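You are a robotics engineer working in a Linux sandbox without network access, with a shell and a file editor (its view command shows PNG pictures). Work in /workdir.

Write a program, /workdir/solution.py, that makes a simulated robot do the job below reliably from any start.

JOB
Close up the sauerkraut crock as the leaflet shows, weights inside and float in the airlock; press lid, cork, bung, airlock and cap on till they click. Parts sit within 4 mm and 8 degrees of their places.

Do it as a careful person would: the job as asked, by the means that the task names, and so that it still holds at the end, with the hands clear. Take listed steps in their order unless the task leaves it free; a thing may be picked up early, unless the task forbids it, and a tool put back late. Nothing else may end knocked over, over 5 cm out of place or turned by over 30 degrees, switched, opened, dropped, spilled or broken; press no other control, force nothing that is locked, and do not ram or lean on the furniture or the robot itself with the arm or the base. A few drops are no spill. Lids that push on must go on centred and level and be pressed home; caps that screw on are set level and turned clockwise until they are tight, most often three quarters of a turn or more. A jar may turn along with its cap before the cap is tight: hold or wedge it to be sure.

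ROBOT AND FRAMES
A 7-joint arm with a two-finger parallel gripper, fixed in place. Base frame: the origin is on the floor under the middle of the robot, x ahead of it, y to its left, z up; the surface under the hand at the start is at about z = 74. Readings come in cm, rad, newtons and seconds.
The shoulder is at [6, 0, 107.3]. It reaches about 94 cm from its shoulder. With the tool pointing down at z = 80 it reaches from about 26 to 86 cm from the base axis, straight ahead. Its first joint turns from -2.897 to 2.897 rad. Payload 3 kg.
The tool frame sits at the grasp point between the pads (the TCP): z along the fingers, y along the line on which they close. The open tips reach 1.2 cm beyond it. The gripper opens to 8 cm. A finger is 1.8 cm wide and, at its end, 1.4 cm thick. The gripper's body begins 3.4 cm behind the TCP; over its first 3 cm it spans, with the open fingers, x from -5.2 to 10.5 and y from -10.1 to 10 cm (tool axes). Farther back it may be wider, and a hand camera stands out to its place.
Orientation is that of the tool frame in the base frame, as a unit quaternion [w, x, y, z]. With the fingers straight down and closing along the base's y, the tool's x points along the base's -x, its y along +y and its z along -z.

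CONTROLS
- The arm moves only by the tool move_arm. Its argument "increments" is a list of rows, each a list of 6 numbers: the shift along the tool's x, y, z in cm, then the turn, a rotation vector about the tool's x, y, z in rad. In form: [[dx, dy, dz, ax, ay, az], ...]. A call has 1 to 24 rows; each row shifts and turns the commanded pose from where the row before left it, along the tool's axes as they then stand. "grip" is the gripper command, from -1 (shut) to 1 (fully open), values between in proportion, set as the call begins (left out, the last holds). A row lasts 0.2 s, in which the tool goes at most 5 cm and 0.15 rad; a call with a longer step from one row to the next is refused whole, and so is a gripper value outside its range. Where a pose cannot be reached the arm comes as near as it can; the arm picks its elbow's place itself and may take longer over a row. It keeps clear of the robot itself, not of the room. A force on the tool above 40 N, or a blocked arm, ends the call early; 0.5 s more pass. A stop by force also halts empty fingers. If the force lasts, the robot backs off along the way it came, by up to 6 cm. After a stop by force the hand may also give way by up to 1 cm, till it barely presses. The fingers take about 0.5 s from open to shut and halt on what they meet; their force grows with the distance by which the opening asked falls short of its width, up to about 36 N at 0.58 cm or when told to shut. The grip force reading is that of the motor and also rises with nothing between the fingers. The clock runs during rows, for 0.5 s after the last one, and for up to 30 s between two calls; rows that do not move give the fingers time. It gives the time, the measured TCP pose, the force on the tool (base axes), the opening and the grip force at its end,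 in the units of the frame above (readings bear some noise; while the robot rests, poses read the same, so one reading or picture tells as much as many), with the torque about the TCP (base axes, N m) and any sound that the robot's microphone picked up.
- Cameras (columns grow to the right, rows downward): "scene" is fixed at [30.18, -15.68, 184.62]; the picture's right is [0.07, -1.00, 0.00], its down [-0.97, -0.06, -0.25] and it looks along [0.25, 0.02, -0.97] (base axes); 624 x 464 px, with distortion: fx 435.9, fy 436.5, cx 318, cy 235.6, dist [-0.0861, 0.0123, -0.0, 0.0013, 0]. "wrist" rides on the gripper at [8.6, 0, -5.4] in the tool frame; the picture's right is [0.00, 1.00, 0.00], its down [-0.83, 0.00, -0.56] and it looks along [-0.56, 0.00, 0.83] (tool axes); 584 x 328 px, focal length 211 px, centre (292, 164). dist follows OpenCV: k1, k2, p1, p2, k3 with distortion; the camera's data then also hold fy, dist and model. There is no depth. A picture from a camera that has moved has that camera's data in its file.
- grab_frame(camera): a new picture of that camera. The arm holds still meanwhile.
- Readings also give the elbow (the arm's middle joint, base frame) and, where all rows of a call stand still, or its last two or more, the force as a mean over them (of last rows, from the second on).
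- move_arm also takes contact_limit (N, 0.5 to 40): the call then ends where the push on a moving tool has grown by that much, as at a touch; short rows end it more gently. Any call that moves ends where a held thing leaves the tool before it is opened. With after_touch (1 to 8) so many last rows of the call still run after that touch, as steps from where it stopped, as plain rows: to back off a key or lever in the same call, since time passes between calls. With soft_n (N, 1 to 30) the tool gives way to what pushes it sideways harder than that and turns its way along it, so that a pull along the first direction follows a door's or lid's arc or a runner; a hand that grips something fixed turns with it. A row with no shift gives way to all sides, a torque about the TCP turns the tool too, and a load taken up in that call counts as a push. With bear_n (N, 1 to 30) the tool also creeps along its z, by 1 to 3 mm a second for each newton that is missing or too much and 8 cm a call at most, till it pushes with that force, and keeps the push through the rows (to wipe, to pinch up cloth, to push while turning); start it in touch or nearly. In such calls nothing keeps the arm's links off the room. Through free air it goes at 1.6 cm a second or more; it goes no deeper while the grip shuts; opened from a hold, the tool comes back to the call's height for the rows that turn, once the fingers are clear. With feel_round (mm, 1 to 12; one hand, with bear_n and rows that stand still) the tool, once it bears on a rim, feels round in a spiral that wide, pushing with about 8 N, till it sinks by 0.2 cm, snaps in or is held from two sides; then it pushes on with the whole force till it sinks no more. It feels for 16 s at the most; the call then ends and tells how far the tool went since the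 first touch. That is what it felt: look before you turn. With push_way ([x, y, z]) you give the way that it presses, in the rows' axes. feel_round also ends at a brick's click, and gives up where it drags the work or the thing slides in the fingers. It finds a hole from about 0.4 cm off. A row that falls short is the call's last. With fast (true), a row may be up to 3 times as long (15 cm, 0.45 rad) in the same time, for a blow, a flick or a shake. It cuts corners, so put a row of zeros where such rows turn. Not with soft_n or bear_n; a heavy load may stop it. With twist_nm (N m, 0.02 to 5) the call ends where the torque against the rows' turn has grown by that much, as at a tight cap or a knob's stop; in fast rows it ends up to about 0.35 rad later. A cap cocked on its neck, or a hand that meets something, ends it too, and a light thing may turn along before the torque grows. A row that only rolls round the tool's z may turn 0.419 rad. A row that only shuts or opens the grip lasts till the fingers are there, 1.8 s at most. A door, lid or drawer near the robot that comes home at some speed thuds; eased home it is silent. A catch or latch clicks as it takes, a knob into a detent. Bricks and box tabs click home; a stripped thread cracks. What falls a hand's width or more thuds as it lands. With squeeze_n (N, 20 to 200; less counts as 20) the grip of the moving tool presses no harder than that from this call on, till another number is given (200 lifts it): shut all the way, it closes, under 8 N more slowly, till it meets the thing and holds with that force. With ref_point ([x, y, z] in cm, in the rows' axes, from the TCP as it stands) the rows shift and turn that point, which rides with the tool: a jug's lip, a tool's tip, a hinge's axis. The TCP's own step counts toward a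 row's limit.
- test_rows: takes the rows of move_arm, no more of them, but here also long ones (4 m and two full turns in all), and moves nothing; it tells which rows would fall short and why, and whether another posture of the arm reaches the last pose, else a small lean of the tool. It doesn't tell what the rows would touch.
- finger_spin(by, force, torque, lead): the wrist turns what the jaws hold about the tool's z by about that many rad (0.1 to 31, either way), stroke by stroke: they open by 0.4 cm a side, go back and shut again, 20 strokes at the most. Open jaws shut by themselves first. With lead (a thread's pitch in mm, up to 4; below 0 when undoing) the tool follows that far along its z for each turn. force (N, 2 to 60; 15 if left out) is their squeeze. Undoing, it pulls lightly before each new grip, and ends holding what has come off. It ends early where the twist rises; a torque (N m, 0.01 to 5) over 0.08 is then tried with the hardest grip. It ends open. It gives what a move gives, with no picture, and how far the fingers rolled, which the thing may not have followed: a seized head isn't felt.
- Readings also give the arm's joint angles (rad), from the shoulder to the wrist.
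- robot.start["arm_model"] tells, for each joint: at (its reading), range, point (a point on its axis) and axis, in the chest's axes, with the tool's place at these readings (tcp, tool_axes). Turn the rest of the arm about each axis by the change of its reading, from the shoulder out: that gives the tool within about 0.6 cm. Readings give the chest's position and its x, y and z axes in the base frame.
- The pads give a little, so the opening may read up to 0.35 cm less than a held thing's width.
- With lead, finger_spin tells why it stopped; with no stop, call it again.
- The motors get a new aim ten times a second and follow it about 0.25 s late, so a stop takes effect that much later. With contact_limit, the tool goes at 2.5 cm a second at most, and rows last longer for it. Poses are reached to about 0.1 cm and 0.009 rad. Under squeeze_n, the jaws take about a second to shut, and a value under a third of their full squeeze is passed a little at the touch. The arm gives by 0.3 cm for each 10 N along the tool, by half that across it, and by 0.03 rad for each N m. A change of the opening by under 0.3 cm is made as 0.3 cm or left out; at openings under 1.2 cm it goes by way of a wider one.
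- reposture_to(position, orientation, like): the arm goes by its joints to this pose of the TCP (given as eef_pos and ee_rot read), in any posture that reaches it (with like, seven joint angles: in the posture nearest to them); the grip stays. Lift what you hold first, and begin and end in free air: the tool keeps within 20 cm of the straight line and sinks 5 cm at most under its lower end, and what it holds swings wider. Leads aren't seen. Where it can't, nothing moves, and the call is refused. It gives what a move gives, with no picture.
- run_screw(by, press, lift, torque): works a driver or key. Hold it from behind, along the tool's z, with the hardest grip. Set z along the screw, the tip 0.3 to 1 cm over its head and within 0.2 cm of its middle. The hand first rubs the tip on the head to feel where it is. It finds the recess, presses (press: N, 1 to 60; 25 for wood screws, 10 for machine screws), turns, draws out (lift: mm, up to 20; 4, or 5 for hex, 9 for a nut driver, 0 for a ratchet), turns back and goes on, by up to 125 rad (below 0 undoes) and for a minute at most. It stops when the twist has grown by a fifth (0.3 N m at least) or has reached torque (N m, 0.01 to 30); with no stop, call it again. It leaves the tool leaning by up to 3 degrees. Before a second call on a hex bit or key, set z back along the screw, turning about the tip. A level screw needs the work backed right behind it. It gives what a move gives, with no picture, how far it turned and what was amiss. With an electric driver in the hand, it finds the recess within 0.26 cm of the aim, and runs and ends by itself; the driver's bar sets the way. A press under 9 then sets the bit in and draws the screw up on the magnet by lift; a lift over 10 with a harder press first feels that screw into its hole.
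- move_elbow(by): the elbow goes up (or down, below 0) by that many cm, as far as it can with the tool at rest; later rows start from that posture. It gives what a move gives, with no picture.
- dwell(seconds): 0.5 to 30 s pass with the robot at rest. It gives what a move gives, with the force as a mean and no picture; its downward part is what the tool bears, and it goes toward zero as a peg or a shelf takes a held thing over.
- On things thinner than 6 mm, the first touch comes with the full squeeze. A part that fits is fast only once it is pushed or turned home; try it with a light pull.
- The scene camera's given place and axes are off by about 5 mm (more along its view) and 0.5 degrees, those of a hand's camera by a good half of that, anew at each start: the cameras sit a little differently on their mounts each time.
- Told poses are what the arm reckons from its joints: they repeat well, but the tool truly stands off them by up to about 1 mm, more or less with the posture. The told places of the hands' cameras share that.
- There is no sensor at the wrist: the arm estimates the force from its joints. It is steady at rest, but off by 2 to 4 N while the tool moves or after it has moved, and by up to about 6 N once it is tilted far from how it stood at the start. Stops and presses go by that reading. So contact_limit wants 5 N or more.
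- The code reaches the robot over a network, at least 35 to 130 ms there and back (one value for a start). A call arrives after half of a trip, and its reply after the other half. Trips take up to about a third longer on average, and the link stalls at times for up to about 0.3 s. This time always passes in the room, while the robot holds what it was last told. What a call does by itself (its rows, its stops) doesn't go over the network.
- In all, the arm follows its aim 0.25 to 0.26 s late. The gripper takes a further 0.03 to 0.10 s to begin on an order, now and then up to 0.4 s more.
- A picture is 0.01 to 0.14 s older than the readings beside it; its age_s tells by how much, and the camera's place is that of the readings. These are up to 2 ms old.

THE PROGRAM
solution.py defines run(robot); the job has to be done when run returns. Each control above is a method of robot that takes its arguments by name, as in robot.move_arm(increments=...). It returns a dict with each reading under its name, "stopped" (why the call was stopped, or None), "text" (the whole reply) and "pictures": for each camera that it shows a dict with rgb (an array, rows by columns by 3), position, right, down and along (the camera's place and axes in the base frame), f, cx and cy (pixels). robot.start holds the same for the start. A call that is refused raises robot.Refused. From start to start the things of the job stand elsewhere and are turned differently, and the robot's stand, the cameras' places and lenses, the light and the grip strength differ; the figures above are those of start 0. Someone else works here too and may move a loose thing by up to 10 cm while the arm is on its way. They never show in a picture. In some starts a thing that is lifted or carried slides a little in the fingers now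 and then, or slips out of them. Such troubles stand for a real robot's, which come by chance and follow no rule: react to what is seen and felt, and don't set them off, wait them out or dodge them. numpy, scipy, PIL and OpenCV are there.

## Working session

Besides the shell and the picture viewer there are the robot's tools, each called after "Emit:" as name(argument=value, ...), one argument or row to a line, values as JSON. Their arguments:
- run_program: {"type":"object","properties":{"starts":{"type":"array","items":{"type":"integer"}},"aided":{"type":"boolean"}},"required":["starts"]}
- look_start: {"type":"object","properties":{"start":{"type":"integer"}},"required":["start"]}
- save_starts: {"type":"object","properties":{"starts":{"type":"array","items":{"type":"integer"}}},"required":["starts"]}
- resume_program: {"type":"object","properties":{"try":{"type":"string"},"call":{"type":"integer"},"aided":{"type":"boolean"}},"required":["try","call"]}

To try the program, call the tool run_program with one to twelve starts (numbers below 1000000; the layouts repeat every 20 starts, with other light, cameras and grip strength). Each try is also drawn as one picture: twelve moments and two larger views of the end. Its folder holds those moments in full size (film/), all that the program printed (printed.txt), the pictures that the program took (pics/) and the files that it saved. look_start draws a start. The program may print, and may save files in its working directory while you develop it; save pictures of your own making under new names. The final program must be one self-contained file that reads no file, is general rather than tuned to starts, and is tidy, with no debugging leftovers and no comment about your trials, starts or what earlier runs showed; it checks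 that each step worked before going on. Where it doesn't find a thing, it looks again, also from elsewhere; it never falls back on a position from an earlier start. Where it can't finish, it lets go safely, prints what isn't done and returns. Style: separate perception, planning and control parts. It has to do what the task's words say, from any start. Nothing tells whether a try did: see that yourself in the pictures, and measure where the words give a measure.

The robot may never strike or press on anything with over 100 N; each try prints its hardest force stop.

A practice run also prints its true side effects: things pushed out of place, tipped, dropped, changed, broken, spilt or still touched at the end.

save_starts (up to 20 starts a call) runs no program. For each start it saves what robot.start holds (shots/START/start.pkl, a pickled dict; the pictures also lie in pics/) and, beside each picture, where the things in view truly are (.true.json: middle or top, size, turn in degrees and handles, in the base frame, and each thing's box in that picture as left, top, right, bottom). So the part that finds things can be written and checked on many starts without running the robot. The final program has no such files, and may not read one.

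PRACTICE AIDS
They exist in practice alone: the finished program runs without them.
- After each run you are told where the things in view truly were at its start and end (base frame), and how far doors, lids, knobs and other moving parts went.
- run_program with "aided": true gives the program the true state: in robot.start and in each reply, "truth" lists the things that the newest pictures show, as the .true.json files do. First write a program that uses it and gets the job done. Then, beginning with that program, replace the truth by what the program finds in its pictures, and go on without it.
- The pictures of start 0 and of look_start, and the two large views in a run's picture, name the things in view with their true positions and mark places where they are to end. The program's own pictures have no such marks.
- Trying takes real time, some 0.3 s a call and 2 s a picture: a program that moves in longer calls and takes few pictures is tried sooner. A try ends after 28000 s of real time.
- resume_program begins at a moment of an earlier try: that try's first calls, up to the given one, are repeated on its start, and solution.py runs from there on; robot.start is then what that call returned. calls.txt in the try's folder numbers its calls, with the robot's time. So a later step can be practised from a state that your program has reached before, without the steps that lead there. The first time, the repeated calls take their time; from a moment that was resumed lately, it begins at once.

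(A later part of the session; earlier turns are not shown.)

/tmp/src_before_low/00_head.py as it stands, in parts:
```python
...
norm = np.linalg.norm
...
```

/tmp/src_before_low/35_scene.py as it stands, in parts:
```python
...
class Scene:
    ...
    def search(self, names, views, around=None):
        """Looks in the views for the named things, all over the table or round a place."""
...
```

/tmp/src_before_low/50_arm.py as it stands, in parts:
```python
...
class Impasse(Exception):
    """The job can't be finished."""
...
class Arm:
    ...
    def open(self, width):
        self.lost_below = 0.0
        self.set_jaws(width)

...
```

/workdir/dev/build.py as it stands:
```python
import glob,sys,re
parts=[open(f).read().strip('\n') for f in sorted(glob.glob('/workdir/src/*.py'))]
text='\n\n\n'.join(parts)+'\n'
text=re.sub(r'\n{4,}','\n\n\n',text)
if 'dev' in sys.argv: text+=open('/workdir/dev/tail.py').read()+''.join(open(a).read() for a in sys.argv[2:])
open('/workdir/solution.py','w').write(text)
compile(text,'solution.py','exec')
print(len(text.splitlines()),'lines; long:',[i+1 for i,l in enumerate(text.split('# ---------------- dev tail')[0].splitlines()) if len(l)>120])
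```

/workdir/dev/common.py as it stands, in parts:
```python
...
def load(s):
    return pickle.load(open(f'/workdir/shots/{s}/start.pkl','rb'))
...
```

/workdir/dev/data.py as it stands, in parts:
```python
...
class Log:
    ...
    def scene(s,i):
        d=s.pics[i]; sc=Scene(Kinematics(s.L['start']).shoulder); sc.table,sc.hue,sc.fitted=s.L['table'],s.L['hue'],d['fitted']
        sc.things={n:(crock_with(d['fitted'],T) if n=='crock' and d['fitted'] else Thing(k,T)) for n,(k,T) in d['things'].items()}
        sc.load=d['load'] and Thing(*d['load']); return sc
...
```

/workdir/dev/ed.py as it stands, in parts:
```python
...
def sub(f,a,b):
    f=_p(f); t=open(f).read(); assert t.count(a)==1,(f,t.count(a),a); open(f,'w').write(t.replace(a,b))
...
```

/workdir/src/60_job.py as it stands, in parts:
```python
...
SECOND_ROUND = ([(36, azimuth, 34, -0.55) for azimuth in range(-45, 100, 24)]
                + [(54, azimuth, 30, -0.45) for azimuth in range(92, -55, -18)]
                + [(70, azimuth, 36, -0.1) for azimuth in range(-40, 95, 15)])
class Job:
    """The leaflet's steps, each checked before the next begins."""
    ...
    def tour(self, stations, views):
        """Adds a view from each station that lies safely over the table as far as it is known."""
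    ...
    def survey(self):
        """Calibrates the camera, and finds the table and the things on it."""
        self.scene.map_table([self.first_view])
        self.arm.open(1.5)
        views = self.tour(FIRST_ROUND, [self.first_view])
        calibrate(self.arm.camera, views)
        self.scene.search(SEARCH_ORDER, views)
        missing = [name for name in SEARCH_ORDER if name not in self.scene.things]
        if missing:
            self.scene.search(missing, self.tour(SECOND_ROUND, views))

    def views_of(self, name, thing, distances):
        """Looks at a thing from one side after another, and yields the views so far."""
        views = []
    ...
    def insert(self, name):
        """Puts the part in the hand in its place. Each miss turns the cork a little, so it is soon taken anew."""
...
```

```bash
cd /workdir; python dev/hidden.py 037 112:58.2:7.2 113:65.3:-2.4 114:84.5:10.5 115:58.7:37.5 116:64.8:-10.2 117:59.8:-1.3 118:64.7:-5.0 119:67.5:-12.9 220:44.9:-11.8 221:46.3:53.5 222:56.5:-5.4 223:64.9:-4.7; cat dev/tail.py; f=$(grep -l "slipped" runs/035*/trace.txt | head -1); grep -n -B12 -A3 "slipped" $f | cut -c1-220 | head -50
```

```text
# ---------------- dev tail
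import pickle, time, traceback
np.set_printoptions(precision=2, suppress=True, linewidth=200)
_NAMES={'sauerkraut crock':'crock','cabbage plate':'plate','crock weight':'weight','airlock float':'float','crock lid':'lid','cork':'cork','rubber bung':'bung','airlock':'airlock','airlock cap':'cap','airlock stand':'stand','leaflet':'leaflet'}
_T=[]; _P=[]; _S={'depth':0,'n':0,'clock':0,'truth':[], 'job':None}
def _t(*a): _T.append(f"{_S['n']:4d} {_S['clock']:6.1f} "+'  '*_S['depth']+' '.join(str(x) for x in a))
class _Spy:
    def __init__(s,r): s.r=r; s.start=r.start; s.Refused=r.Refused
    def __getattr__(s,name):
        f=getattr(s.r,name)
        def call(**kw):
            _S['n']+=1
            try: o=f(**kw)
            except s.r.Refused as e: _t('REFUSED',name,e); raise
            if name=='grab_frame':
                _S['truth']=o.get('truth') or []
                return o
            _S['clock']=o['clock']
            extra=[l for l in o['text'].split('\n') if l and not l.startswith(('clock','eef_pos','ee_rot','ft_','gripper_','joint','elbow','chest'))]
            k={a:round(b,2) for a,b in kw.items() if a not in('increments','position','orientation','like','push_way')}
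            if name!='dwell': _t('.',name[:4],len(kw.get('increments',[])),k or '','p',np.array(o['eef_pos']),'F',np.round(o['ft_force'],0),'w',o['gripper_width'],'STOP '+str(o['stopped'])[8:52] if o['stopped'] else '',[e[:150] for e in extra if 'picture' not in e and not e.startswith(('stopped','mean force','stops so'))] or '')
            return o
        return call
def _err(th):
    kind=th.kind.split()[-1]
    c=[t for t in _S['truth'] if _NAMES.get(t['name'])==kind]
    mid=apply(th.pose,SHAPES[kind].middle)
    if not c: return f'at {mid}'
    t=min(c,key=lambda t:norm(mid-t['centre']))
    return f"at {mid} err {mid-t['centre']} tilt {np.degrees(angle_between(th.pose[:3,2],Z)):.1f}/{t['tilt']} yaw {np.degrees(heading(th.pose[:3,0])):.0f}/{t['yaw']}"
def _wrap(cls,name,after=None):
    f=getattr(cls,name)
    def g(self,*a,**k):
        if cls is Job: _t('>',name,*[x for x in a if isinstance(x,str)])
        _S['depth']+=1; t0=time.process_time()
        try: r=f(self,*a,**k)
        except Exception as e: _t('!!',type(e).__name__,e); raise
        finally: _S['depth']-=1
        if after: _t('<',name,*[x for x in a[:1] if isinstance(x,str)],f'({time.process_time()-t0:.0f}s)',after(self,r,*a))
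        return r
    setattr(cls,name,g)
def _look(f):
    def g(self):
        got={}; G=self.robot.grab_frame
        class R:
            def __getattr__(s,n): return getattr(robot,n)
            def grab_frame(s,**k): got['o']=G(**k); return got['o']
        robot=self.robot; self.robot=R()
        try: v=f(self)
        finally: self.robot=robot
        sc=_S['job'].scene; v.index=len(_P)
        _P.append(dict(rgb=got['o']['pictures']['wrist']['rgb'],tool=v.tool,w=v.opening,truth=_S['truth'],call=_S['n'],fitted=list(sc.fitted),things={n:(t.kind,t.pose) for n,t in sc.things.items()},load=sc.load and (sc.load.kind,sc.load.pose)))
        _t('pic',v.index)
        return v
    return g
Arm.look=_look(Arm.look)
def _sup(sc,name,views):
    return f"sup {np.array([support(sc.things[name],[v],sc.in_the_way(name,v.tool)) for v in views])} n {[len(seen_edges(sc.things[name],v,sc.in_the_way(name,v.tool))[0]) for v in views]}"
for _n in [n for n,f in vars(Job).items() if callable(f) and not n.startswith('_') and n not in('go_to','rise','hand_over_seat','height_left','look_at_load','run','persist','views_of')]:
    _wrap(Job,_n,(lambda s,r,*a:f'{r} '+(f'left {s.height_left(a[0]):.2f}' if s.scene.load else '')) if _n in('insert','line_up','secure') else None)
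_wrap(Scene,'locate',lambda s,r,name,views,*a:f'{r} {_err(s.things[name])} {_sup(s,name,views)}')
_wrap(Scene,'search',lambda s,r,names,*a:''.join(f'\n                {n} '+(_err(s.things[n]) if n in s.things else 'NONE') for n in names))
_wrap(Scene,'trace_crock',lambda s,r,*a:r)
_wrap(Scene,'follow_load',lambda s,r,view,*a:f'{r} held {s.load.pose[:3,3]} {_err(s.load.moved(view.tool))} sup {support(s.load.moved(view.tool),[view],s.others()):.2f}')
_wrap(Scene,'locate_on_seat',lambda s,r,name,views,*a:f'{r} {_err(s.things[name])} off {s.things[name].pose[:3,3]-s.nearest_seat(name)[:3,3]} {_sup(s,name,views)}')
_wrap(Planner,'picks',lambda s,r,*a:np.array([p.cost for p in r[:3]]))
_wrap(Planner,'direct_pick',lambda s,r,*a:r and f'{r.cost:.1f} {np.degrees(r.grasp.style).round()}')
_wrap(Hole,'note_touch',lambda s,r,p:f'{p} rim {s.expected_rim:.2f} {r}')
def run(robot):
    job=None
    try:
        job=_S['job']=Job(_Spy(robot)); job.run()
    except Exception: print(traceback.format_exc()[-200:]); _T.append(traceback.format_exc())
    finally:
        open('trace.txt','w').write('\n'.join(_T)+'\n')
        pickle.dump(dict(pics=_P,camera=job and vars(job.arm.camera),table=job and job.scene.table,hue=job and job.scene.hue,start={k:v for k,v in robot.start.items()}),open('log.pkl','wb'))
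        print('calls',_S['n'],'pics',len(_P),'clock',_S['clock'])
255- 156  228.5     > take lid
256- 157  233.1       . move 1 {'grip': 0.6} p [54.32 20.92 91.19] F [0. 1. 1.] w 6.36  
257- 158  234.5       . repo 0  p [57.58 18.6  91.13] F [-1.  0.  0.] w 6.36  
258- 159  235.8       . repo 0  p [59.12 18.53 90.8 ] F [-1.  0. -0.] w 6.36  
259- 160  237.9       . move 6  p [59.18 18.5  83.03] F [-1.  1.  0.] w 6.36  
260- 162  238.9       pic 32
261- 162  238.9       < locate lid (0s) True at [59.18 18.5  75.8 ] err [-0.02 -0.1   0.  ] tilt 0.0/0 yaw -97/-96.0 sup [0.85 0.81] n [298, 542]
262- 163  242.0       . move 11 {'contact_limit': 8} p [59.21 18.5  77.76] F [-1.  0.  1.] w 6.36  
263- 164  243.5       . move 5 {'contact_limit': 8} p [59.17 18.4  77.09] F [-0.  1.  1.] w 6.36  
264- 165  245.0       . move 1 {'grip': -1.0, 'squeeze_n': 200} p [59.13 18.47 77.1 ] F [0. 1. 1.] w 4.38  
265- 166  246.3       . move 4  p [59.1  18.44 78.53] F [-2. -1. -3.] w 4.35  
266- 167  247.5       . move 5  p [59.12 18.52 81.8 ] F [ 0.  0. -2.] w 0.0 STOP in row 4: the held thing left the tool; the  
267: 167  247.5       !! Setback it slipped out of the fingers
268: 167  247.5     !! Setback it slipped out of the fingers
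269: 167  247.5   !! Setback it slipped out of the fingers
270- 167  247.5 > recover lid
271- 168  248.9   . move 4  p [59.15 18.55 90.79] F [-0.  1.  0.] w 0.0  
272- 168  248.9   > seek lid
```

View /workdir/view/t.png

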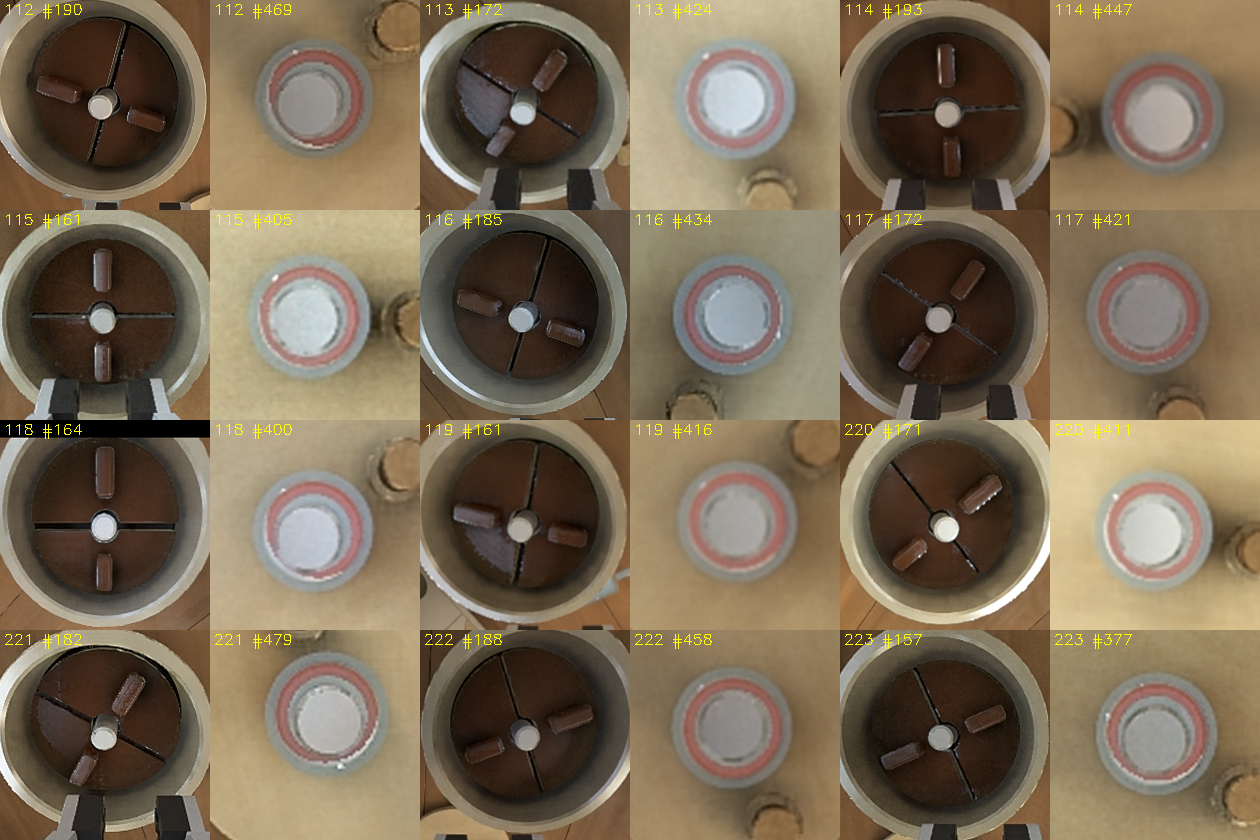

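```bash
cd /workdir; cat > /tmp/s.py <<'EOF'
import glob,re,numpy as np
for f in sorted(glob.glob('/workdir/runs/0[23]*/trace.txt')):
    L=open(f).read().split('\n')
    crock=None; take=None
    for i,l in enumerate(L):
        m=re.search(r'crock.*? at \[\s*([-\d.]+)\s+([-\d.]+)',l)
        if m: crock=np.array([float(m[1]),float(m[2])])
        m=re.search(r'> take ([a-z ]+)',l)
        if m: name=m[1]; t0=None
        m=re.search(r"'squeeze_n'.*? p \[\s*([-\d.]+)\s+([-\d.]+)\s+([-\d.]+)",l)
        if m and t0 is None: t0=float(l.split()[1]); p0=np.array([float(x) for x in m.groups()])
        if 'slipped' in l and 'slipped' not in L[i-1]:
            j=max(k for k in range(i) if ' p [' in L[k]); m=re.search(r" p \[\s*([-\d.]+)\s+([-\d.]+)\s+([-\d.]+)",L[j]); p=np.array([float(x) for x in m.groups()])
            fn=[re.search(r'> (\w+)',x)[1] for x in L[:i] if re.search(r'> (\w+)',x)][-1]
            print(f[14:-10],name.ljust(13),fn.ljust(10),'dt %.1f'%(float(L[j].split()[1])-(t0 or 0)),'lift %.1f'%(p[2]-p0[2]),'carried %.0f'%np.hypot(*(p-p0)[:2]),'from crock %.0f'%np.hypot(*(p[:2]-crock)),L[j].split()[3])
EOF
python /tmp/s.py
```

```text
022_start0 airlock       take       dt 4.8 lift 13.4 carried 3 from crock 48 move
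022_start4 cork          lay_down   dt 10.1 lift 2.1 carried 39 from crock 28 move
022_start4 cap           line_up    dt 10.3 lift 27.9 carried 31 from crock 19 repo
022_start4 cap           take       dt 5.1 lift 16.2 carried 0 from crock 21 move
025_start11 bung          take       dt 5.7 lift 14.9 carried 4 from crock 52 move
025_start4 plate         take       dt 2.6 lift 4.7 carried 0 from crock 19 move
025_start4 airlock       take       dt 3.7 lift 5.6 carried 2 from crock 28 move
025_start8 first weight  take       dt 2.7 lift 5.5 carried 0 from crock 24 move
025_start8 cork          line_up    dt 8.4 lift 16.8 carried 9 from crock 32 repo
025_start9 plate         take       dt 2.9 lift 5.3 carried 0 from crock 23 move
026_start15 airlock       take       dt 3.5 lift 1.0 carried 0 from crock 23 move
026_start15 airlock       take       dt 2.1 lift 0.5 carried 0 from crock 24 move
026_start15 airlock       take       dt 3.4 lift 1.2 carried 0 from crock 25 move
026_start19 airlock       take       dt 3.1 lift 1.3 carried 0 from crock 13 move
030_start22 cap           line_up    dt 7.8 lift 15.5 carried 7 from crock 20 repo
030_start25 first weight  take       dt 1.4 lift 1.5 carried 0 from crock 40 move
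030_start31 second weight line_up    dt 6.4 lift 13.4 carried 5 from crock 15 repo
030_start31 airlock       lay_down   dt 10.8 lift 7.4 carried 47 from crock 50 move
030_start31 airlock       lay_down   dt 9.4 lift 2.0 carried 9 from crock 50 move
030_start35 plate         watch_crock dt 19.8 lift 16.2 carried 19 from crock 3 repo
030_start35 lid           take       dt 4.8 lift 12.3 carried 1 from crock 16 move
030_start36 cork          lay_down   dt 12.6 lift 18.1 carried 28 from crock 46 repo
031_start41 airlock       take       dt 4.2 lift 5.6 carried 2 from crock 34 move
031_start41 airlock       line_up    dt 11.0 lift 22.8 carried 20 from crock 18 repo
031_start49 cork          line_up    dt 8.1 lift 12.1 carried 3 from crock 27 repo
032_start59 second weight take       dt 1.6 lift 1.5 carried 0 from crock 35 move
032_start59 airlock       lay_down   dt 13.9 lift 26.0 carried 10 from crock 22 repo
033_start63 airlock       take       dt 3.6 lift 5.4 carried 2 from crock 42 move
033_start68 plate         take       dt 4.1 lift 7.0 carried 0 from crock 25 move
033_start68 plate         take       dt 2.8 lift 5.3 carried 0 from crock 25 move
034_start74 bung          line_up    dt 8.1 lift 13.0 carried 8 from crock 32 repo
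034_start75 plate         take       dt 4.0 lift 8.9 carried 0 from crock 17 move
034_start75 airlock       line_up    dt 8.4 lift 22.1 carried 2 from crock 33 repo
034_start77 airlock       take       dt 3.7 lift 5.1 carried 2 from crock 30 move
034_start78 lid           take       dt 2.7 lift 5.1 carried 2 from crock 29 move
034_start79 airlock       take       dt 3.8 lift 5.6 carried 2 from crock 32 move
034_start80 airlock       take       dt 3.7 lift 4.7 carried 3 from crock 49 move
035_start88 lid           take       dt 2.5 lift 4.7 carried 0 from crock 29 move
035_start90 cork          take       dt 3.6 lift 5.2 carried 2 from crock 27 move
035_start90 airlock       take       dt 3.6 lift 5.1 carried 1 from crock 16 move
035_start90 airlock       take       dt 5.1 lift 9.8 carried 0 from crock 15 move
035_start90 airlock       lay_down   dt 16.1 lift 1.5 carried 26 from crock 36 move
035_start94 airlock       take       dt 3.7 lift 5.7 carried 2 from crock 51 move
```

```bash
cd /workdir; cat dev/leaf1.py | head -40; cat dev/ed.py; ls shots | wc -l
```

```text
from data import *
GT=pickle.load(open('gt.pkl','rb')); xs=np.arange(2,10,.5); tot=0*xs
for s in (2,4,5,10,13,16,19):
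    L=survey_log(s); t=[t for n,t in truths(L) if n=='leaflet'][0]
    T=pose(np.r_[t['centre'][:2],74],rot(np.radians(t['yaw']+90)*Z))
    for d in L:
        v=mk(d,GT[s][0])
        for i,x in enumerate(xs):
            p,tt=joined(line_points((-9.65,y,0),(x,y,26.5),.5) for y in(-21,21)); p=apply(T,p); tt=tt@T[:3,:3].T; ok=v.shows(p)
            if ok.sum()>5: tot[i]+=v.agreement(p[ok],tt[ok],np.zeros((1,3)))[0]
print(np.c_[xs,tot].T)
def _p(f): return '/workdir/'+f if '/' in f else f'/workdir/src/{f}.py'
def sub(f,a,b):
    f=_p(f); t=open(f).read(); assert t.count(a)==1,(f,t.count(a),a); open(f,'w').write(t.replace(a,b))
def span(f,a,b,new):
    f=_p(f); t=open(f).read(); i=t.index(a); j=t.index(b,i+1) if b else len(t); open(f,'w').write(t[:i]+new+t[j:])
20
```

```bash
cd /workdir; cat > /tmp/l.py <<'EOF'
import json,glob,cv2,numpy as np,re
tiles=[]
# leaflet poses from the first dev log of each layout
import pickle
seen={}
for f in sorted(glob.glob('/workdir/runs/03[2-5]*/log.pkl')):
    s=int(re.search(r'start(\d+)',f)[1])%20
    if s in seen: continue
    L=pickle.load(open(f,'rb')); t=next((t for d in L['pics'] for t in d['truth'] if t['name']=='leaflet'),None)
    if t is None: continue
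    a=np.radians(t['yaw']+90); fw=np.array([np.cos(a),np.sin(a),0]); lf=np.array([-fw[1],fw[0],0]); o=np.r_[t['centre'][:2],74]
    U,V=np.meshgrid(np.linspace(21,-21,310),np.linspace(1,0,215))
    P=o+U[...,None]*lf+(-9.65+15.1*V)[...,None]*fw+(26.5*V)[...,None]*np.array([0,0,1.])
    best=None
    for j in glob.glob(f[:-7]+'pics/0[0-6]*_wrist.json'):
        c=json.load(open(j)); R=np.array([c['right'],c['down'],c['along']]); l=(P-c['position'])@R.T
        u=c['f']*l[...,:2]/np.maximum(l[...,2:],.1)+[c['cx'],c['cy']]
        ok=((u[...,0]>0)&(u[...,0]<584)&(u[...,1]>0)&(u[...,1]<328)).mean()
        sc=ok**4/np.linalg.norm(P[107,155]-c['position'])
        if best is None or sc>best[0]: best=(sc,j,u)
    im=cv2.remap(cv2.imread(best[1][:-5]+'.png'),best[2].astype(np.float32),None,cv2.INTER_CUBIC)
    cv2.putText(im,str(s),(3,16),0,.6,(0,0,255),2); seen[s]=im
T=[seen.get(s,np.zeros((215,310,3),np.uint8)) for s in range(20)]
cv2.imwrite('/workdir/view/t.png',np.vstack([np.hstack(T[i:i+4]) for i in range(0,20,4)]))
EOF
python /tmp/l.py
```

```text
(no output)
```

View /workdir/view/t.png

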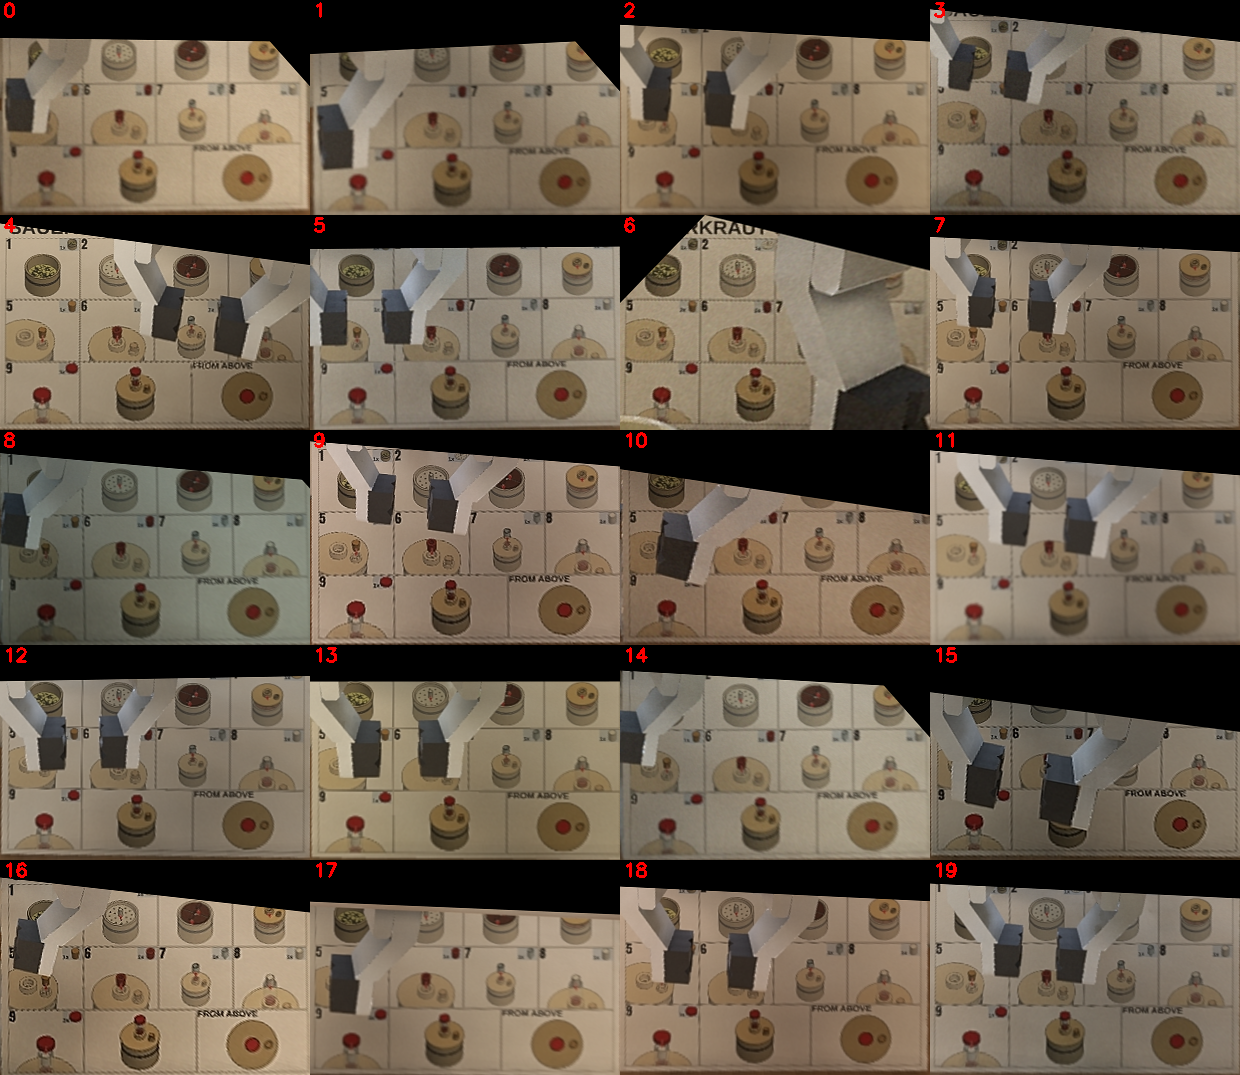

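```bash
cd /workdir; cat > /tmp/e.py <<'EOF'
import sys; sys.path.insert(0,'/workdir/dev')
from ed import *
sub('60_job','''            self.scene.search(missing, self.tour(SECOND_ROUND, views))
''','''            self.scene.search(missing, self.tour(SECOND_ROUND, views))
        if "crock" not in self.scene.things:
            raise Impasse("the crock is nowhere to be seen")
''')
EOF
python /tmp/e.py
cat > dev/fault.py <<'EOF'

_run0=run; _find0=find
def run(robot):
    global find
    x=robot.start['truth']; c=[t for t in x if t['name']=='sauerkraut crock'][0]['centre']
    if abs(c[0]-56.5)<.3:      # layout 2: the crock is never found
        find=lambda kind,*a: None if kind=='crock' else _find0(kind,*a)
    elif abs(c[0]-64.9)<.3:    # layout 3: the first weight never goes in
        f=Job.feel_for_hole
        Job.feel_for_hole=lambda s,name,spin: False if name=='first weight' else f(s,name,spin)
        globals()['ATTEMPTS']=2
    else:                      # layout 5: the first weight is never found
        find=lambda kind,*a: None if kind=='weight' else _find0(kind,*a)
    _run0(robot)
EOF
python dev/build.py dev dev/fault.py
```

```text
2231 lines; long: []
```

Emit:
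run_program(
  starts=[2,3,5],
  aided=true,
)

```text
start 2: the program ran to its end; ended at 81 s after 63 calls; force stops 0; side effects: none; picture: runs/038_start2/film.png
truly, at the start (base frame, cm): sauerkraut crock middle [56.5, -5.4, 80.0], turned 98.0 degrees; cabbage plate middle [49.0, -26.0, 76.1], turned -153.0 degrees; crock weight middle [69.5, -35.2, 75.6], turned -38.0 degrees; crock weight middle [75.5, -12.1, 75.6], turned 107.0 degrees; airlock float middle [75.0, 24.6, 75.5], turned 104.0 degrees; crock lid middle [60.8, 14.4, 75.8], turned -163.0 degrees; cork middle [62.4, 32.0, 74.9], turned -156.0 degrees; rubber bung middle [74.4, 9.3, 75.5], turned 70.0 degrees; airlock middle [57.3, 40.9, 75.8], turned -72.0 degrees; airlock cap middle [46.3, 18.9, 74.6], turned 32.0 degrees
truly, at the end (base frame, cm): sauerkraut crock middle [56.5, -5.4, 80.0], turned 98.0 degrees; cabbage plate middle [49.0, -26.0, 76.1], turned -153.0 degrees; crock weight middle [69.5, -35.2, 75.6], turned -38.0 degrees; crock weight middle [75.5, -12.1, 75.6], turned 107.0 degrees; airlock float middle [75.0, 24.6, 75.5], turned 104.0 degrees; crock lid middle [60.8, 14.4, 75.8], turned -163.0 degrees; cork middle [62.4, 32.0, 74.9], turned -156.0 degrees; rubber bung middle [74.4, 9.3, 75.5], turned 70.0 degrees; airlock middle [57.3, 40.9, 75.8], turned -72.0 degrees; airlock cap middle [46.3, 18.9, 74.6], turned 32.0 degrees
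Stopped: the crock is nowhere to be seen. Not fitted: plate, first weight, second weight, lid, cork, bung, airlock, float, cap.
calls 63 pics 20 clock 80.5

start 3: the program ran to its end; ended at 256 s after 203 calls; force stops 0; side effects: none; picture: runs/038_start3/film.png
truly, at the start (base frame, cm): sauerkraut crock middle [64.9, -4.7, 80.0], turned -103.0 degrees; cabbage plate middle [45.2, -16.3, 76.1], turned -35.0 degrees; crock weight middle [71.2, -40.2, 75.6], turned 173.0 degrees; crock weight middle [72.3, -27.9, 75.6], turned -82.0 degrees; airlock float middle [51.2, 9.8, 75.5], turned -71.0 degrees; crock lid middle [66.6, 14.5, 75.8], turned -98.0 degrees; cork middle [47.8, 20.2, 74.9], turned -163.0 degrees; rubber bung middle [88.5, 20.1, 75.5], turned -149.0 degrees; airlock middle [55.6, 31.9, 75.8], turned -16.0 degrees; airlock cap middle [74.1, 42.1, 74.6], turned -132.0 degrees; airlock stand middle [72.0, 31.0, 75.3], turned -90.0 degrees
truly, at the end (base frame, cm): sauerkraut crock middle [64.9, -4.7, 80.0], turned -103.0 degrees; cabbage plate middle [65.0, -4.8, 82.5], turned -18.0 degrees; crock weight middle [71.2, -40.2, 75.6], turned 173.0 degrees; crock weight middle [49.6, -31.8, 75.6], turned 158.0 degrees; airlock float middle [51.2, 9.8, 75.5], turned -71.0 degrees; crock lid middle [66.6, 14.5, 75.8], turned -98.0 degrees; cork middle [47.8, 20.2, 74.9], turned -163.0 degrees; rubber bung middle [88.5, 20.1, 75.5], turned -149.0 degrees; airlock middle [55.6, 31.9, 75.8], turned -16.0 degrees; airlock cap middle [74.1, 42.1, 74.6], turned -132.0 degrees; leaflet middle [90.9, -23.1, 87.3], turned -84.0 degrees
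The first weight: it doesn't go in.
The first weight: it doesn't go in.
Stopped: the first weight could not be fitted. Not fitted: first weight, second weight, lid, cork, bung, airlock, float, cap.
calls 203 pics 43 clock 255.5

start 5: the program ran to its end; ended at 91 s after 71 calls; force stops 0; side effects: none; picture: runs/038_start5/film.png
truly, at the start (base frame, cm): sauerkraut crock middle [56.2, -3.6, 80.0], turned -90.0 degrees; cabbage plate middle [51.9, -26.6, 76.1], turned 76.0 degrees; crock weight middle [60.0, -43.1, 75.6], turned -152.0 degrees; crock weight middle [70.8, -17.9, 75.6], turned 84.0 degrees; airlock float middle [63.4, 32.2, 75.5], turned 156.0 degrees; crock lid middle [59.9, 17.6, 75.8], turned -92.0 degrees; cork middle [45.9, 37.3, 74.9], turned 175.0 degrees; rubber bung middle [46.4, 21.2, 75.5], turned 66.0 degrees; airlock middle [74.9, 3.5, 75.8], turned 26.0 degrees; airlock cap middle [72.6, 46.6, 74.6], turned 28.0 degrees; airlock stand middle [72.0, 36.0, 75.3], turned -90.0 degrees
truly, at the end (base frame, cm): sauerkraut crock middle [56.2, -3.6, 80.0], turned -90.0 degrees; cabbage plate middle [51.9, -26.6, 76.1], turned 76.0 degrees; crock weight middle [60.0, -43.1, 75.6], turned -152.0 degrees; crock weight middle [70.8, -17.9, 75.6], turned 84.0 degrees; airlock float middle [63.4, 32.2, 75.5], turned 156.0 degrees; crock lid middle [59.9, 17.6, 75.8], turned -92.0 degrees; cork middle [45.9, 37.3, 74.9], turned 175.0 degrees; rubber bung middle [46.4, 21.2, 75.5], turned 66.0 degrees; airlock middle [74.9, 3.5, 75.8], turned 26.0 degrees; airlock cap middle [72.6, 46.6, 74.6], turned 28.0 degrees
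Stopped: the crock is nowhere to be seen. Not fitted: plate, first weight, second weight, lid, cork, bung, airlock, float, cap.
calls 71 pics 22 clock 90.8
```

Emit:
run_program(
  starts=[8],
  aided=true,
)

```text
start 8: the program ran to its end; ended at 212 s after 159 calls; force stops 0; side effects: none; picture: runs/039_start8/film.png
truly, at the start (base frame, cm): sauerkraut crock middle [71.2, -8.3, 80.0], turned 11.0 degrees; cabbage plate middle [67.9, -33.1, 76.1], turned 156.0 degrees; crock weight middle [54.0, -53.1, 75.6], turned -14.0 degrees; crock weight middle [48.7, -15.4, 75.6], turned 96.0 degrees; airlock float middle [58.9, -7.4, 75.5], turned 76.0 degrees; crock lid middle [65.9, 11.5, 75.8], turned -99.0 degrees; cork middle [56.4, 28.8, 74.9], turned -1.0 degrees; rubber bung middle [35.7, 15.9, 75.5], turned -165.0 degrees; airlock middle [49.1, 16.1, 75.8], turned 20.0 degrees; airlock cap middle [40.6, 0.8, 74.6], turned 42.0 degrees
truly, at the end (base frame, cm): sauerkraut crock middle [71.2, -8.3, 80.0], turned 11.0 degrees; cabbage plate middle [71.2, -8.3, 82.5], turned 170.0 degrees; crock weight middle [54.0, -53.1, 75.6], turned -14.0 degrees; crock weight middle [48.7, -15.4, 75.6], turned 96.0 degrees; airlock float middle [58.9, -7.4, 75.5], turned 76.0 degrees; crock lid middle [65.9, 11.5, 75.8], turned -99.0 degrees; cork middle [56.4, 28.8, 74.9], turned -1.0 degrees; rubber bung middle [35.7, 15.9, 75.5], turned -165.0 degrees; airlock middle [49.1, 16.1, 75.8], turned 20.0 degrees; airlock cap middle [40.6, 0.8, 74.6], turned 42.0 degrees
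Stopped: the first weight is nowhere to be seen. Not fitted: first weight, second weight, lid, cork, bung, airlock, float, cap.
calls 159 pics 44 clock 211.5
```

```bash
cd /workdir; python dev/build.py; diff runs/037_start112/solution.py solution.py; python - <<'EOF'
import ast,re
src=open('/workdir/solution.py').read(); t=ast.parse(src)
names=set()
for n in ast.walk(t):
    if isinstance(n,(ast.FunctionDef,ast.ClassDef)): names.add(n.name)
for n in t.body:
    if isinstance(n,ast.Assign):
        for x in n.targets: names|={y.id for y in ast.walk(x) if isinstance(y,ast.Name)}
    if isinstance(n,(ast.Import,ast.ImportFrom)): names|={(a.asname or a.name) for a in n.names}
print('used once only:',[n for n in names if len(re.findall(r'\b'+re.escape(n)+r'\b',src))<2])
print('suspect words:',re.findall(r'(?i)\b(truth|debug|trial|pickle|TODO|start \d+)\b',src))
EOF
md5sum solution.py
```

```text
2138 lines; long: []
1793a1794,1795
>         if "crock" not in self.scene.things:
>             raise Impasse("the crock is nowhere to be seen")
used once only: ['turn_onto']
suspect words: []
dc0d95d501644152b832cbf42a5c21f1  solution.py
```

Emit:
run_program(
  starts=[224,225,226,227,228,229,230,231,232,233,234,235],
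)

```text
start 224: the program ran to its end; ended at 612 s after 436 calls; force stops 0; side effects: none; picture: runs/040_start224/film.png
truly, at the start (base frame, cm): sauerkraut crock middle [53.4, 1.2, 80.0], turned 7.0 degrees; cabbage plate middle [53.7, -17.5, 76.1], turned -118.0 degrees; crock weight middle [65.8, -36.9, 75.6], turned 174.0 degrees; crock weight middle [74.1, -11.7, 75.6], turned -114.0 degrees; airlock float middle [76.1, 9.6, 75.5], turned -93.0 degrees; crock lid middle [63.9, 27.1, 75.8], turned -89.0 degrees; cork middle [67.8, 9.8, 74.9], turned 23.0 degrees; rubber bung middle [44.0, 40.8, 75.5], turned -19.0 degrees; airlock middle [42.9, 15.2, 75.8], turned -178.0 degrees; airlock cap middle [59.0, 48.4, 74.6], turned -179.0 degrees
truly, at the end (base frame, cm): sauerkraut crock middle [53.4, 1.2, 80.0], turned 7.0 degrees; airlock float middle [53.5, 1.2, 94.1], turned -94.0 degrees; crock lid middle [53.4, 1.2, 87.0], turned -150.0 degrees; cork middle [49.2, -1.3, 88.4], turned -121.0 degrees; rubber bung middle [53.4, 1.2, 88.8], turned -63.0 degrees; airlock middle [53.4, 1.2, 92.5], turned 109.0 degrees; airlock cap middle [53.4, 1.2, 96.3], turned 134.0 degrees
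The crock is closed.

start 225: the program ran to its end; ended at 570 s after 406 calls; force stops 0; side effects: none; picture: runs/040_start225/film.png
truly, at the start (base frame, cm): sauerkraut crock middle [56.2, -3.6, 80.0], turned -90.0 degrees; cabbage plate middle [51.9, -26.6, 76.1], turned 76.0 degrees; crock weight middle [60.0, -43.1, 75.6], turned -152.0 degrees; crock weight middle [70.8, -17.9, 75.6], turned 84.0 degrees; airlock float middle [63.4, 32.2, 75.5], turned 156.0 degrees; crock lid middle [59.9, 17.6, 75.8], turned -92.0 degrees; cork middle [45.9, 37.3, 74.9], turned 175.0 degrees; rubber bung middle [46.4, 21.2, 75.5], turned 66.0 degrees; airlock middle [74.9, 3.5, 75.8], turned 26.0 degrees; airlock cap middle [72.6, 46.6, 74.6], turned 28.0 degrees
truly, at the end (base frame, cm): crock lid middle [56.2, -3.6, 87.0], turned -136.0 degrees; cork middle [52.7, -7.0, 88.4], turned -123.0 degrees; airlock middle [56.2, -3.6, 92.5], turned 67.0 degrees; airlock cap middle [56.2, -3.6, 96.3], turned -3.0 degrees
The first weight: the fingers missed it.
The crock is closed.

start 226: the program ran to its end; ended at 784 s after 563 calls; force stops 0; side effects: none; picture: runs/040_start226/film.png
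truly, at the start (base frame, cm): sauerkraut crock middle [55.4, 39.2, 80.0], turned -40.0 degrees; cabbage plate middle [62.5, 13.1, 76.1], turned -29.0 degrees; crock weight middle [90.0, 11.3, 75.6], turned -128.0 degrees; crock weight middle [83.3, 28.7, 75.6], turned -97.0 degrees; airlock float middle [47.7, 53.4, 75.5], turned -53.0 degrees; crock lid middle [11.1, 55.8, 75.8], turned -88.0 degrees; cork middle [46.7, 59.3, 74.9], turned 74.0 degrees; rubber bung middle [30.6, 47.5, 75.5], turned -21.0 degrees; airlock middle [38.8, 56.4, 75.8], turned 74.0 degrees; airlock cap middle [31.7, 65.7, 74.6], turned 34.0 degrees
truly, at the end (base frame, cm): sauerkraut crock middle [55.4, 39.2, 80.0], turned -40.0 degrees; crock lid middle [55.4, 39.2, 87.0], turned -136.0 degrees; cork middle [51.8, 35.8, 88.4], turned -142.0 degrees; airlock cap middle [55.4, 39.2, 96.3], turned -76.0 degrees; leaflet middle [89.5, 52.0, 87.3], turned -39.0 degrees
The first weight: the hand can't bring it to its place in this grip.
The cork: it doesn't go in.
The cork: it slipped out of the fingers.
The cork: it has moved.
The cap: it slipped out of the fingers.
The crock is closed.

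start 227: the program ran to its end; ended at 723 s after 503 calls; force stops 0; side effects: none; picture: runs/040_start227/film.png
truly, at the start (base frame, cm): sauerkraut crock middle [70.4, 10.7, 80.0], turned 89.0 degrees; cabbage plate middle [47.9, -11.6, 76.1], turned 96.0 degrees; crock weight middle [56.9, -34.8, 75.6], turned -61.0 degrees; crock weight middle [72.5, -14.8, 75.6], turned -129.0 degrees; airlock float middle [53.5, 43.4, 75.5], turned -61.0 degrees; crock lid middle [44.6, 22.0, 75.8], turned 102.0 degrees; cork middle [49.5, 0.7, 74.9], turned -46.0 degrees; rubber bung middle [63.7, 38.1, 75.5], turned -122.0 degrees; airlock middle [74.3, 42.6, 78.0], turned 84.0 degrees; airlock cap middle [74.7, 24.2, 74.6], turned 113.0 degrees
truly, at the end (base frame, cm): sauerkraut crock middle [70.4, 10.7, 80.0], turned 89.0 degrees; crock lid middle [70.4, 10.7, 87.0], turned 162.0 degrees; cork middle [65.8, 12.2, 88.4], turned -170.0 degrees; rubber bung middle [70.4, 10.7, 88.8], turned -140.0 degrees; airlock middle [70.4, 10.7, 92.5], turned 66.0 degrees; airlock cap middle [70.4, 10.7, 96.3], turned 93.0 degrees; airlock stand middle [76.9, 38.6, 75.3], turned -63.0 degrees
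The cork: it slipped out of the fingers.
The cork: it slipped out of the fingers.
The cork: the crock doesn't stay put.
The crock is closed.

start 228: the program ran to its end; ended at 553 s after 375 calls; force stops 0; side effects: none; picture: runs/040_start228/film.png
truly, at the start (base frame, cm): sauerkraut crock middle [71.2, -8.3, 80.0], turned 11.0 degrees; cabbage plate middle [67.9, -33.1, 76.1], turned 156.0 degrees; crock weight middle [54.0, -53.1, 75.6], turned -14.0 degrees; crock weight middle [48.7, -15.4, 75.6], turned 96.0 degrees; airlock float middle [58.9, -7.4, 75.5], turned 76.0 degrees; crock lid middle [65.9, 11.5, 75.8], turned -99.0 degrees; cork middle [56.4, 28.8, 74.9], turned -1.0 degrees; rubber bung middle [35.7, 15.9, 75.5], turned -165.0 degrees; airlock middle [49.1, 16.1, 75.8], turned 20.0 degrees; airlock cap middle [40.6, 0.8, 74.6], turned 42.0 degrees
truly, at the end (base frame, cm): sauerkraut crock middle [71.2, -8.3, 80.0], turned 11.0 degrees; crock lid middle [71.2, -8.3, 87.0], turned 119.0 degrees; cork middle [68.8, -4.1, 88.4], turned 149.0 degrees; rubber bung middle [71.2, -8.3, 88.8], turned 119.0 degrees; airlock middle [71.2, -8.3, 92.5], turned -140.0 degrees; airlock cap middle [71.2, -8.3, 96.3], turned 26.0 degrees; leaflet middle [93.0, -33.1, 87.3], turned -86.0 degrees; airlock stand middle [72.0, 26.0, 75.3], turned -90.0 degrees
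The crock is closed.

start 229: the program ran to its end; ended at 637 s after 439 calls; force stops 0; side effects: none; picture: runs/040_start229/film.png
truly, at the start (base frame, cm): sauerkraut crock middle [59.9, -6.8, 80.0], turned -99.0 degrees; cabbage plate middle [52.9, -29.0, 76.1], turned -98.0 degrees; crock weight middle [67.5, -50.5, 75.6], turned 115.0 degrees; crock weight middle [71.6, -25.8, 75.6], turned -169.0 degrees; airlock float middle [75.2, -4.9, 75.5], turned 116.0 degrees; crock lid middle [55.4, 16.5, 75.8], turned -47.0 degrees; cork middle [70.7, 18.7, 74.9], turned -55.0 degrees; rubber bung middle [84.1, 17.2, 75.5], turned -38.0 degrees; airlock middle [42.2, 35.6, 75.8], turned 146.0 degrees; airlock cap middle [75.6, 10.0, 74.6], turned -124.0 degrees
truly, at the end (base frame, cm): sauerkraut crock middle [59.9, -6.8, 80.0], turned -99.0 degrees; crock lid middle [59.9, -6.8, 87.0], turned -180.0 degrees; cork middle [55.0, -6.8, 88.4], turned 151.0 degrees; airlock cap middle [59.9, -6.8, 96.3], turned -140.0 degrees; leaflet middle [91.0, -18.2, 87.3], turned -87.0 degrees
The cork: it doesn't go in.
The crock is closed.

start 230: the program ran to its end; ended at 679 s after 449 calls; force stops 0; side effects: none; picture: runs/040_start230/film.png
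truly, at the start (base frame, cm): sauerkraut crock middle [58.9, 30.4, 80.0], turned 96.0 degrees; cabbage plate middle [71.1, 11.6, 76.1], turned -45.0 degrees; crock weight middle [83.3, 4.9, 75.6], turned -130.0 degrees; crock weight middle [82.3, 25.7, 75.6], turned -37.0 degrees; airlock float middle [49.3, 66.8, 75.5], turned 149.0 degrees; crock lid middle [66.3, 54.2, 75.8], turned 150.0 degrees; cork middle [34.8, 46.1, 74.9], turned 93.0 degrees; rubber bung middle [36.9, 56.7, 75.5], turned 23.0 degrees; airlock middle [44.6, 38.9, 75.8], turned -132.0 degrees; airlock cap middle [41.0, 63.2, 74.6], turned -47.0 degrees; airlock stand middle [49.2, 45.8, 75.3], turned -70.0 degrees
truly, at the end (base frame, cm): sauerkraut crock middle [58.9, 30.4, 80.0], turned 96.0 degrees; airlock float middle [59.1, 30.6, 94.1], turned 117.0 degrees; crock lid middle [58.9, 30.4, 87.0], turned -107.0 degrees; cork middle [57.5, 25.7, 88.4], turned -124.0 degrees; rubber bung middle [58.9, 30.4, 88.8], turned -9.0 degrees; airlock middle [58.9, 30.4, 92.5], turned -154.0 degrees; airlock cap middle [58.9, 30.4, 96.3], turned -77.0 degrees; airlock stand middle [49.2, 45.8, 75.3], turned -70.0 degrees
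The second weight doesn't sit right.
The crock is closed.

start 231: the program ran to its end; ended at 822 s after 552 calls; force stops 0; side effects: none; picture: runs/040_start231/film.png
truly, at the start (base frame, cm): sauerkraut crock middle [67.5, -2.7, 80.0], turned 4.0 degrees; cabbage plate middle [46.8, -24.8, 76.1], turned -46.0 degrees; crock weight middle [71.6, -45.0, 75.6], turned 143.0 degrees; crock weight middle [73.3, -22.4, 75.6], turned 43.0 degrees; airlock float middle [60.6, 8.9, 75.5], turned -63.0 degrees; crock lid middle [74.8, 18.9, 75.8], turned -24.0 degrees; cork middle [46.8, 8.9, 74.9], turned 62.0 degrees; rubber bung middle [67.1, 50.6, 75.5], turned 57.0 degrees; airlock middle [89.3, 26.1, 75.8], turned 0.0 degrees; airlock cap middle [52.6, 27.4, 74.6], turned -75.0 degrees; airlock stand middle [72.0, 36.0, 75.3], turned -90.0 degrees
truly, at the end (base frame, cm): crock lid middle [67.5, -2.7, 87.0], turned 180.0 degrees; cork middle [62.6, -2.6, 88.4], turned 126.0 degrees; airlock cap middle [67.5, -2.7, 96.3], turned -102.0 degrees; leaflet middle [93.8, -16.0, 87.3], turned -87.0 degrees
The cork: it has moved.
The cork: it doesn't go in.
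The cork: it slipped out of the fingers.
The crock is closed.

start 232: the program ran to its end; ended at 660 s after 466 calls; force stops 0; side effects: none; picture: runs/040_start232/film.png
truly, at the start (base frame, cm): sauerkraut crock middle [58.2, 7.2, 80.0], turned 87.0 degrees; cabbage plate middle [55.8, -12.6, 76.1], turned -134.0 degrees; crock weight middle [70.0, -27.8, 75.6], turned -1.0 degrees; crock weight middle [72.3, -2.1, 75.6], turned -95.0 degrees; airlock float middle [84.2, 11.1, 75.5], turned -142.0 degrees; crock lid middle [47.5, 31.1, 75.8], turned -100.0 degrees; cork middle [53.5, 47.1, 74.9], turned 3.0 degrees; rubber bung middle [58.6, 45.6, 75.5], turned -108.0 degrees; airlock middle [64.6, 20.3, 75.8], turned 77.0 degrees; airlock cap middle [91.1, 23.2, 74.6], turned 39.0 degrees
truly, at the end (base frame, cm): crock lid middle [58.2, 7.2, 87.0], turned -119.0 degrees; cork middle [55.8, 2.9, 88.4], turned -74.0 degrees; airlock cap middle [58.2, 7.2, 96.3], turned -96.0 degrees; airlock stand middle [72.0, 41.0, 75.3], turned -90.0 degrees
The crock is closed.

start 233: the program ran to its end; ended at 552 s after 396 calls; force stops 0; side effects: none; picture: runs/040_start233/film.png
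truly, at the start (base frame, cm): sauerkraut crock middle [65.3, -2.4, 80.0], turned -93.0 degrees; cabbage plate middle [64.5, -22.1, 76.1], turned 82.0 degrees; crock weight middle [65.4, -41.5, 75.6], turned -104.0 degrees; crock weight middle [79.9, 22.6, 75.6], turned -112.0 degrees; airlock float middle [56.9, 20.1, 75.5], turned -106.0 degrees; crock lid middle [42.6, 17.6, 75.8], turned -61.0 degrees; cork middle [58.9, 11.6, 74.9], turned -103.0 degrees; rubber bung middle [70.5, 19.1, 75.5], turned -25.0 degrees; airlock middle [72.2, 47.2, 75.8], turned -162.0 degrees; airlock cap middle [47.8, 36.9, 74.6], turned 136.0 degrees
truly, at the end (base frame, cm): sauerkraut crock middle [65.3, -2.4, 80.0], turned -93.0 degrees; crock lid middle [65.3, -2.4, 87.0], turned -134.0 degrees; cork middle [61.9, -5.9, 88.4], turned -104.0 degrees; airlock cap middle [65.3, -2.4, 96.3], turned 90.0 degrees; leaflet middle [94.1, -20.3, 87.3], turned -97.0 degrees
The lid: it slipped out of the fingers.
The crock is closed.

start 234: the program ran to its end; ended at 705 s after 442 calls; force stops 0; side effects: none; picture: runs/040_start234/film.png
truly, at the start (base frame, cm): sauerkraut crock middle [84.5, 10.5, 80.0], turned -90.0 degrees; cabbage plate middle [45.3, -18.5, 76.1], turned -168.0 degrees; crock weight middle [59.6, -49.6, 75.6], turned 135.0 degrees; crock weight middle [74.0, -24.6, 75.6], turned 83.0 degrees; airlock float middle [58.3, 11.5, 75.5], turned -123.0 degrees; crock lid middle [53.8, -1.3, 75.8], turned -175.0 degrees; cork middle [47.6, 14.3, 74.9], turned -123.0 degrees; rubber bung middle [52.8, 34.4, 75.5], turned 70.0 degrees; airlock middle [85.1, 23.5, 75.8], turned -93.0 degrees; airlock cap middle [70.5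, 13.3, 74.6], turned -147.0 degrees
truly, at the end (base frame, cm): sauerkraut crock middle [84.5, 10.5, 80.0], turned -90.0 degrees; crock lid middle [84.5, 10.5, 87.0], turned -180.0 degrees; cork middle [79.6, 10.5, 88.4], turned 136.0 degrees; rubber bung middle [84.5, 10.5, 88.8], turned 56.0 degrees; airlock middle [84.5, 10.5, 92.5], turned -106.0 degrees; airlock cap middle [84.5, 10.5, 96.3], turned -147.0 degrees; airlock stand middle [72.0, 26.0, 75.3], turned -90.0 degrees
The plate: it has moved.
The crock is closed.

start 235: the program ran to its end; ended at 629 s after 416 calls; force stops 0; side effects: none; picture: runs/040_start235/film.png
truly, at the start (base frame, cm): sauerkraut crock middle [58.7, 37.5, 80.0], turned -45.0 degrees; cabbage plate middle [67.7, 22.8, 76.1], turned 27.0 degrees; crock weight middle [74.5, 7.3, 75.6], turned 18.0 degrees; crock weight middle [78.8, 37.4, 75.6], turned 145.0 degrees; airlock float middle [18.7, 45.5, 75.5], turned -141.0 degrees; crock lid middle [44.9, 52.7, 75.8], turned -152.0 degrees; cork middle [22.6, 65.0, 74.9], turned -130.0 degrees; rubber bung middle [25.2, 53.7, 75.5], turned 119.0 degrees; airlock middle [66.4, 58.0, 75.8], turned 2.0 degrees; airlock cap middle [32.9, 61.5, 74.6], turned 98.0 degrees
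truly, at the end (base frame, cm): sauerkraut crock middle [58.7, 37.5, 80.0], turned -45.0 degrees; crock lid middle [58.7, 37.5, 87.0], turned -135.0 degrees; cork middle [55.2, 34.0, 88.4], turned 178.0 degrees; rubber bung middle [58.7, 37.5, 88.8], turned 89.0 degrees; airlock middle [58.7, 37.5, 92.5], turned 171.0 degrees; airlock cap middle [58.7, 37.5, 96.3], turned 69.0 degrees; airlock stand middle [39.6, 69.3, 75.3], turned -45.0 degrees
The cork: it lies the other way round.
The crock is closed.
```

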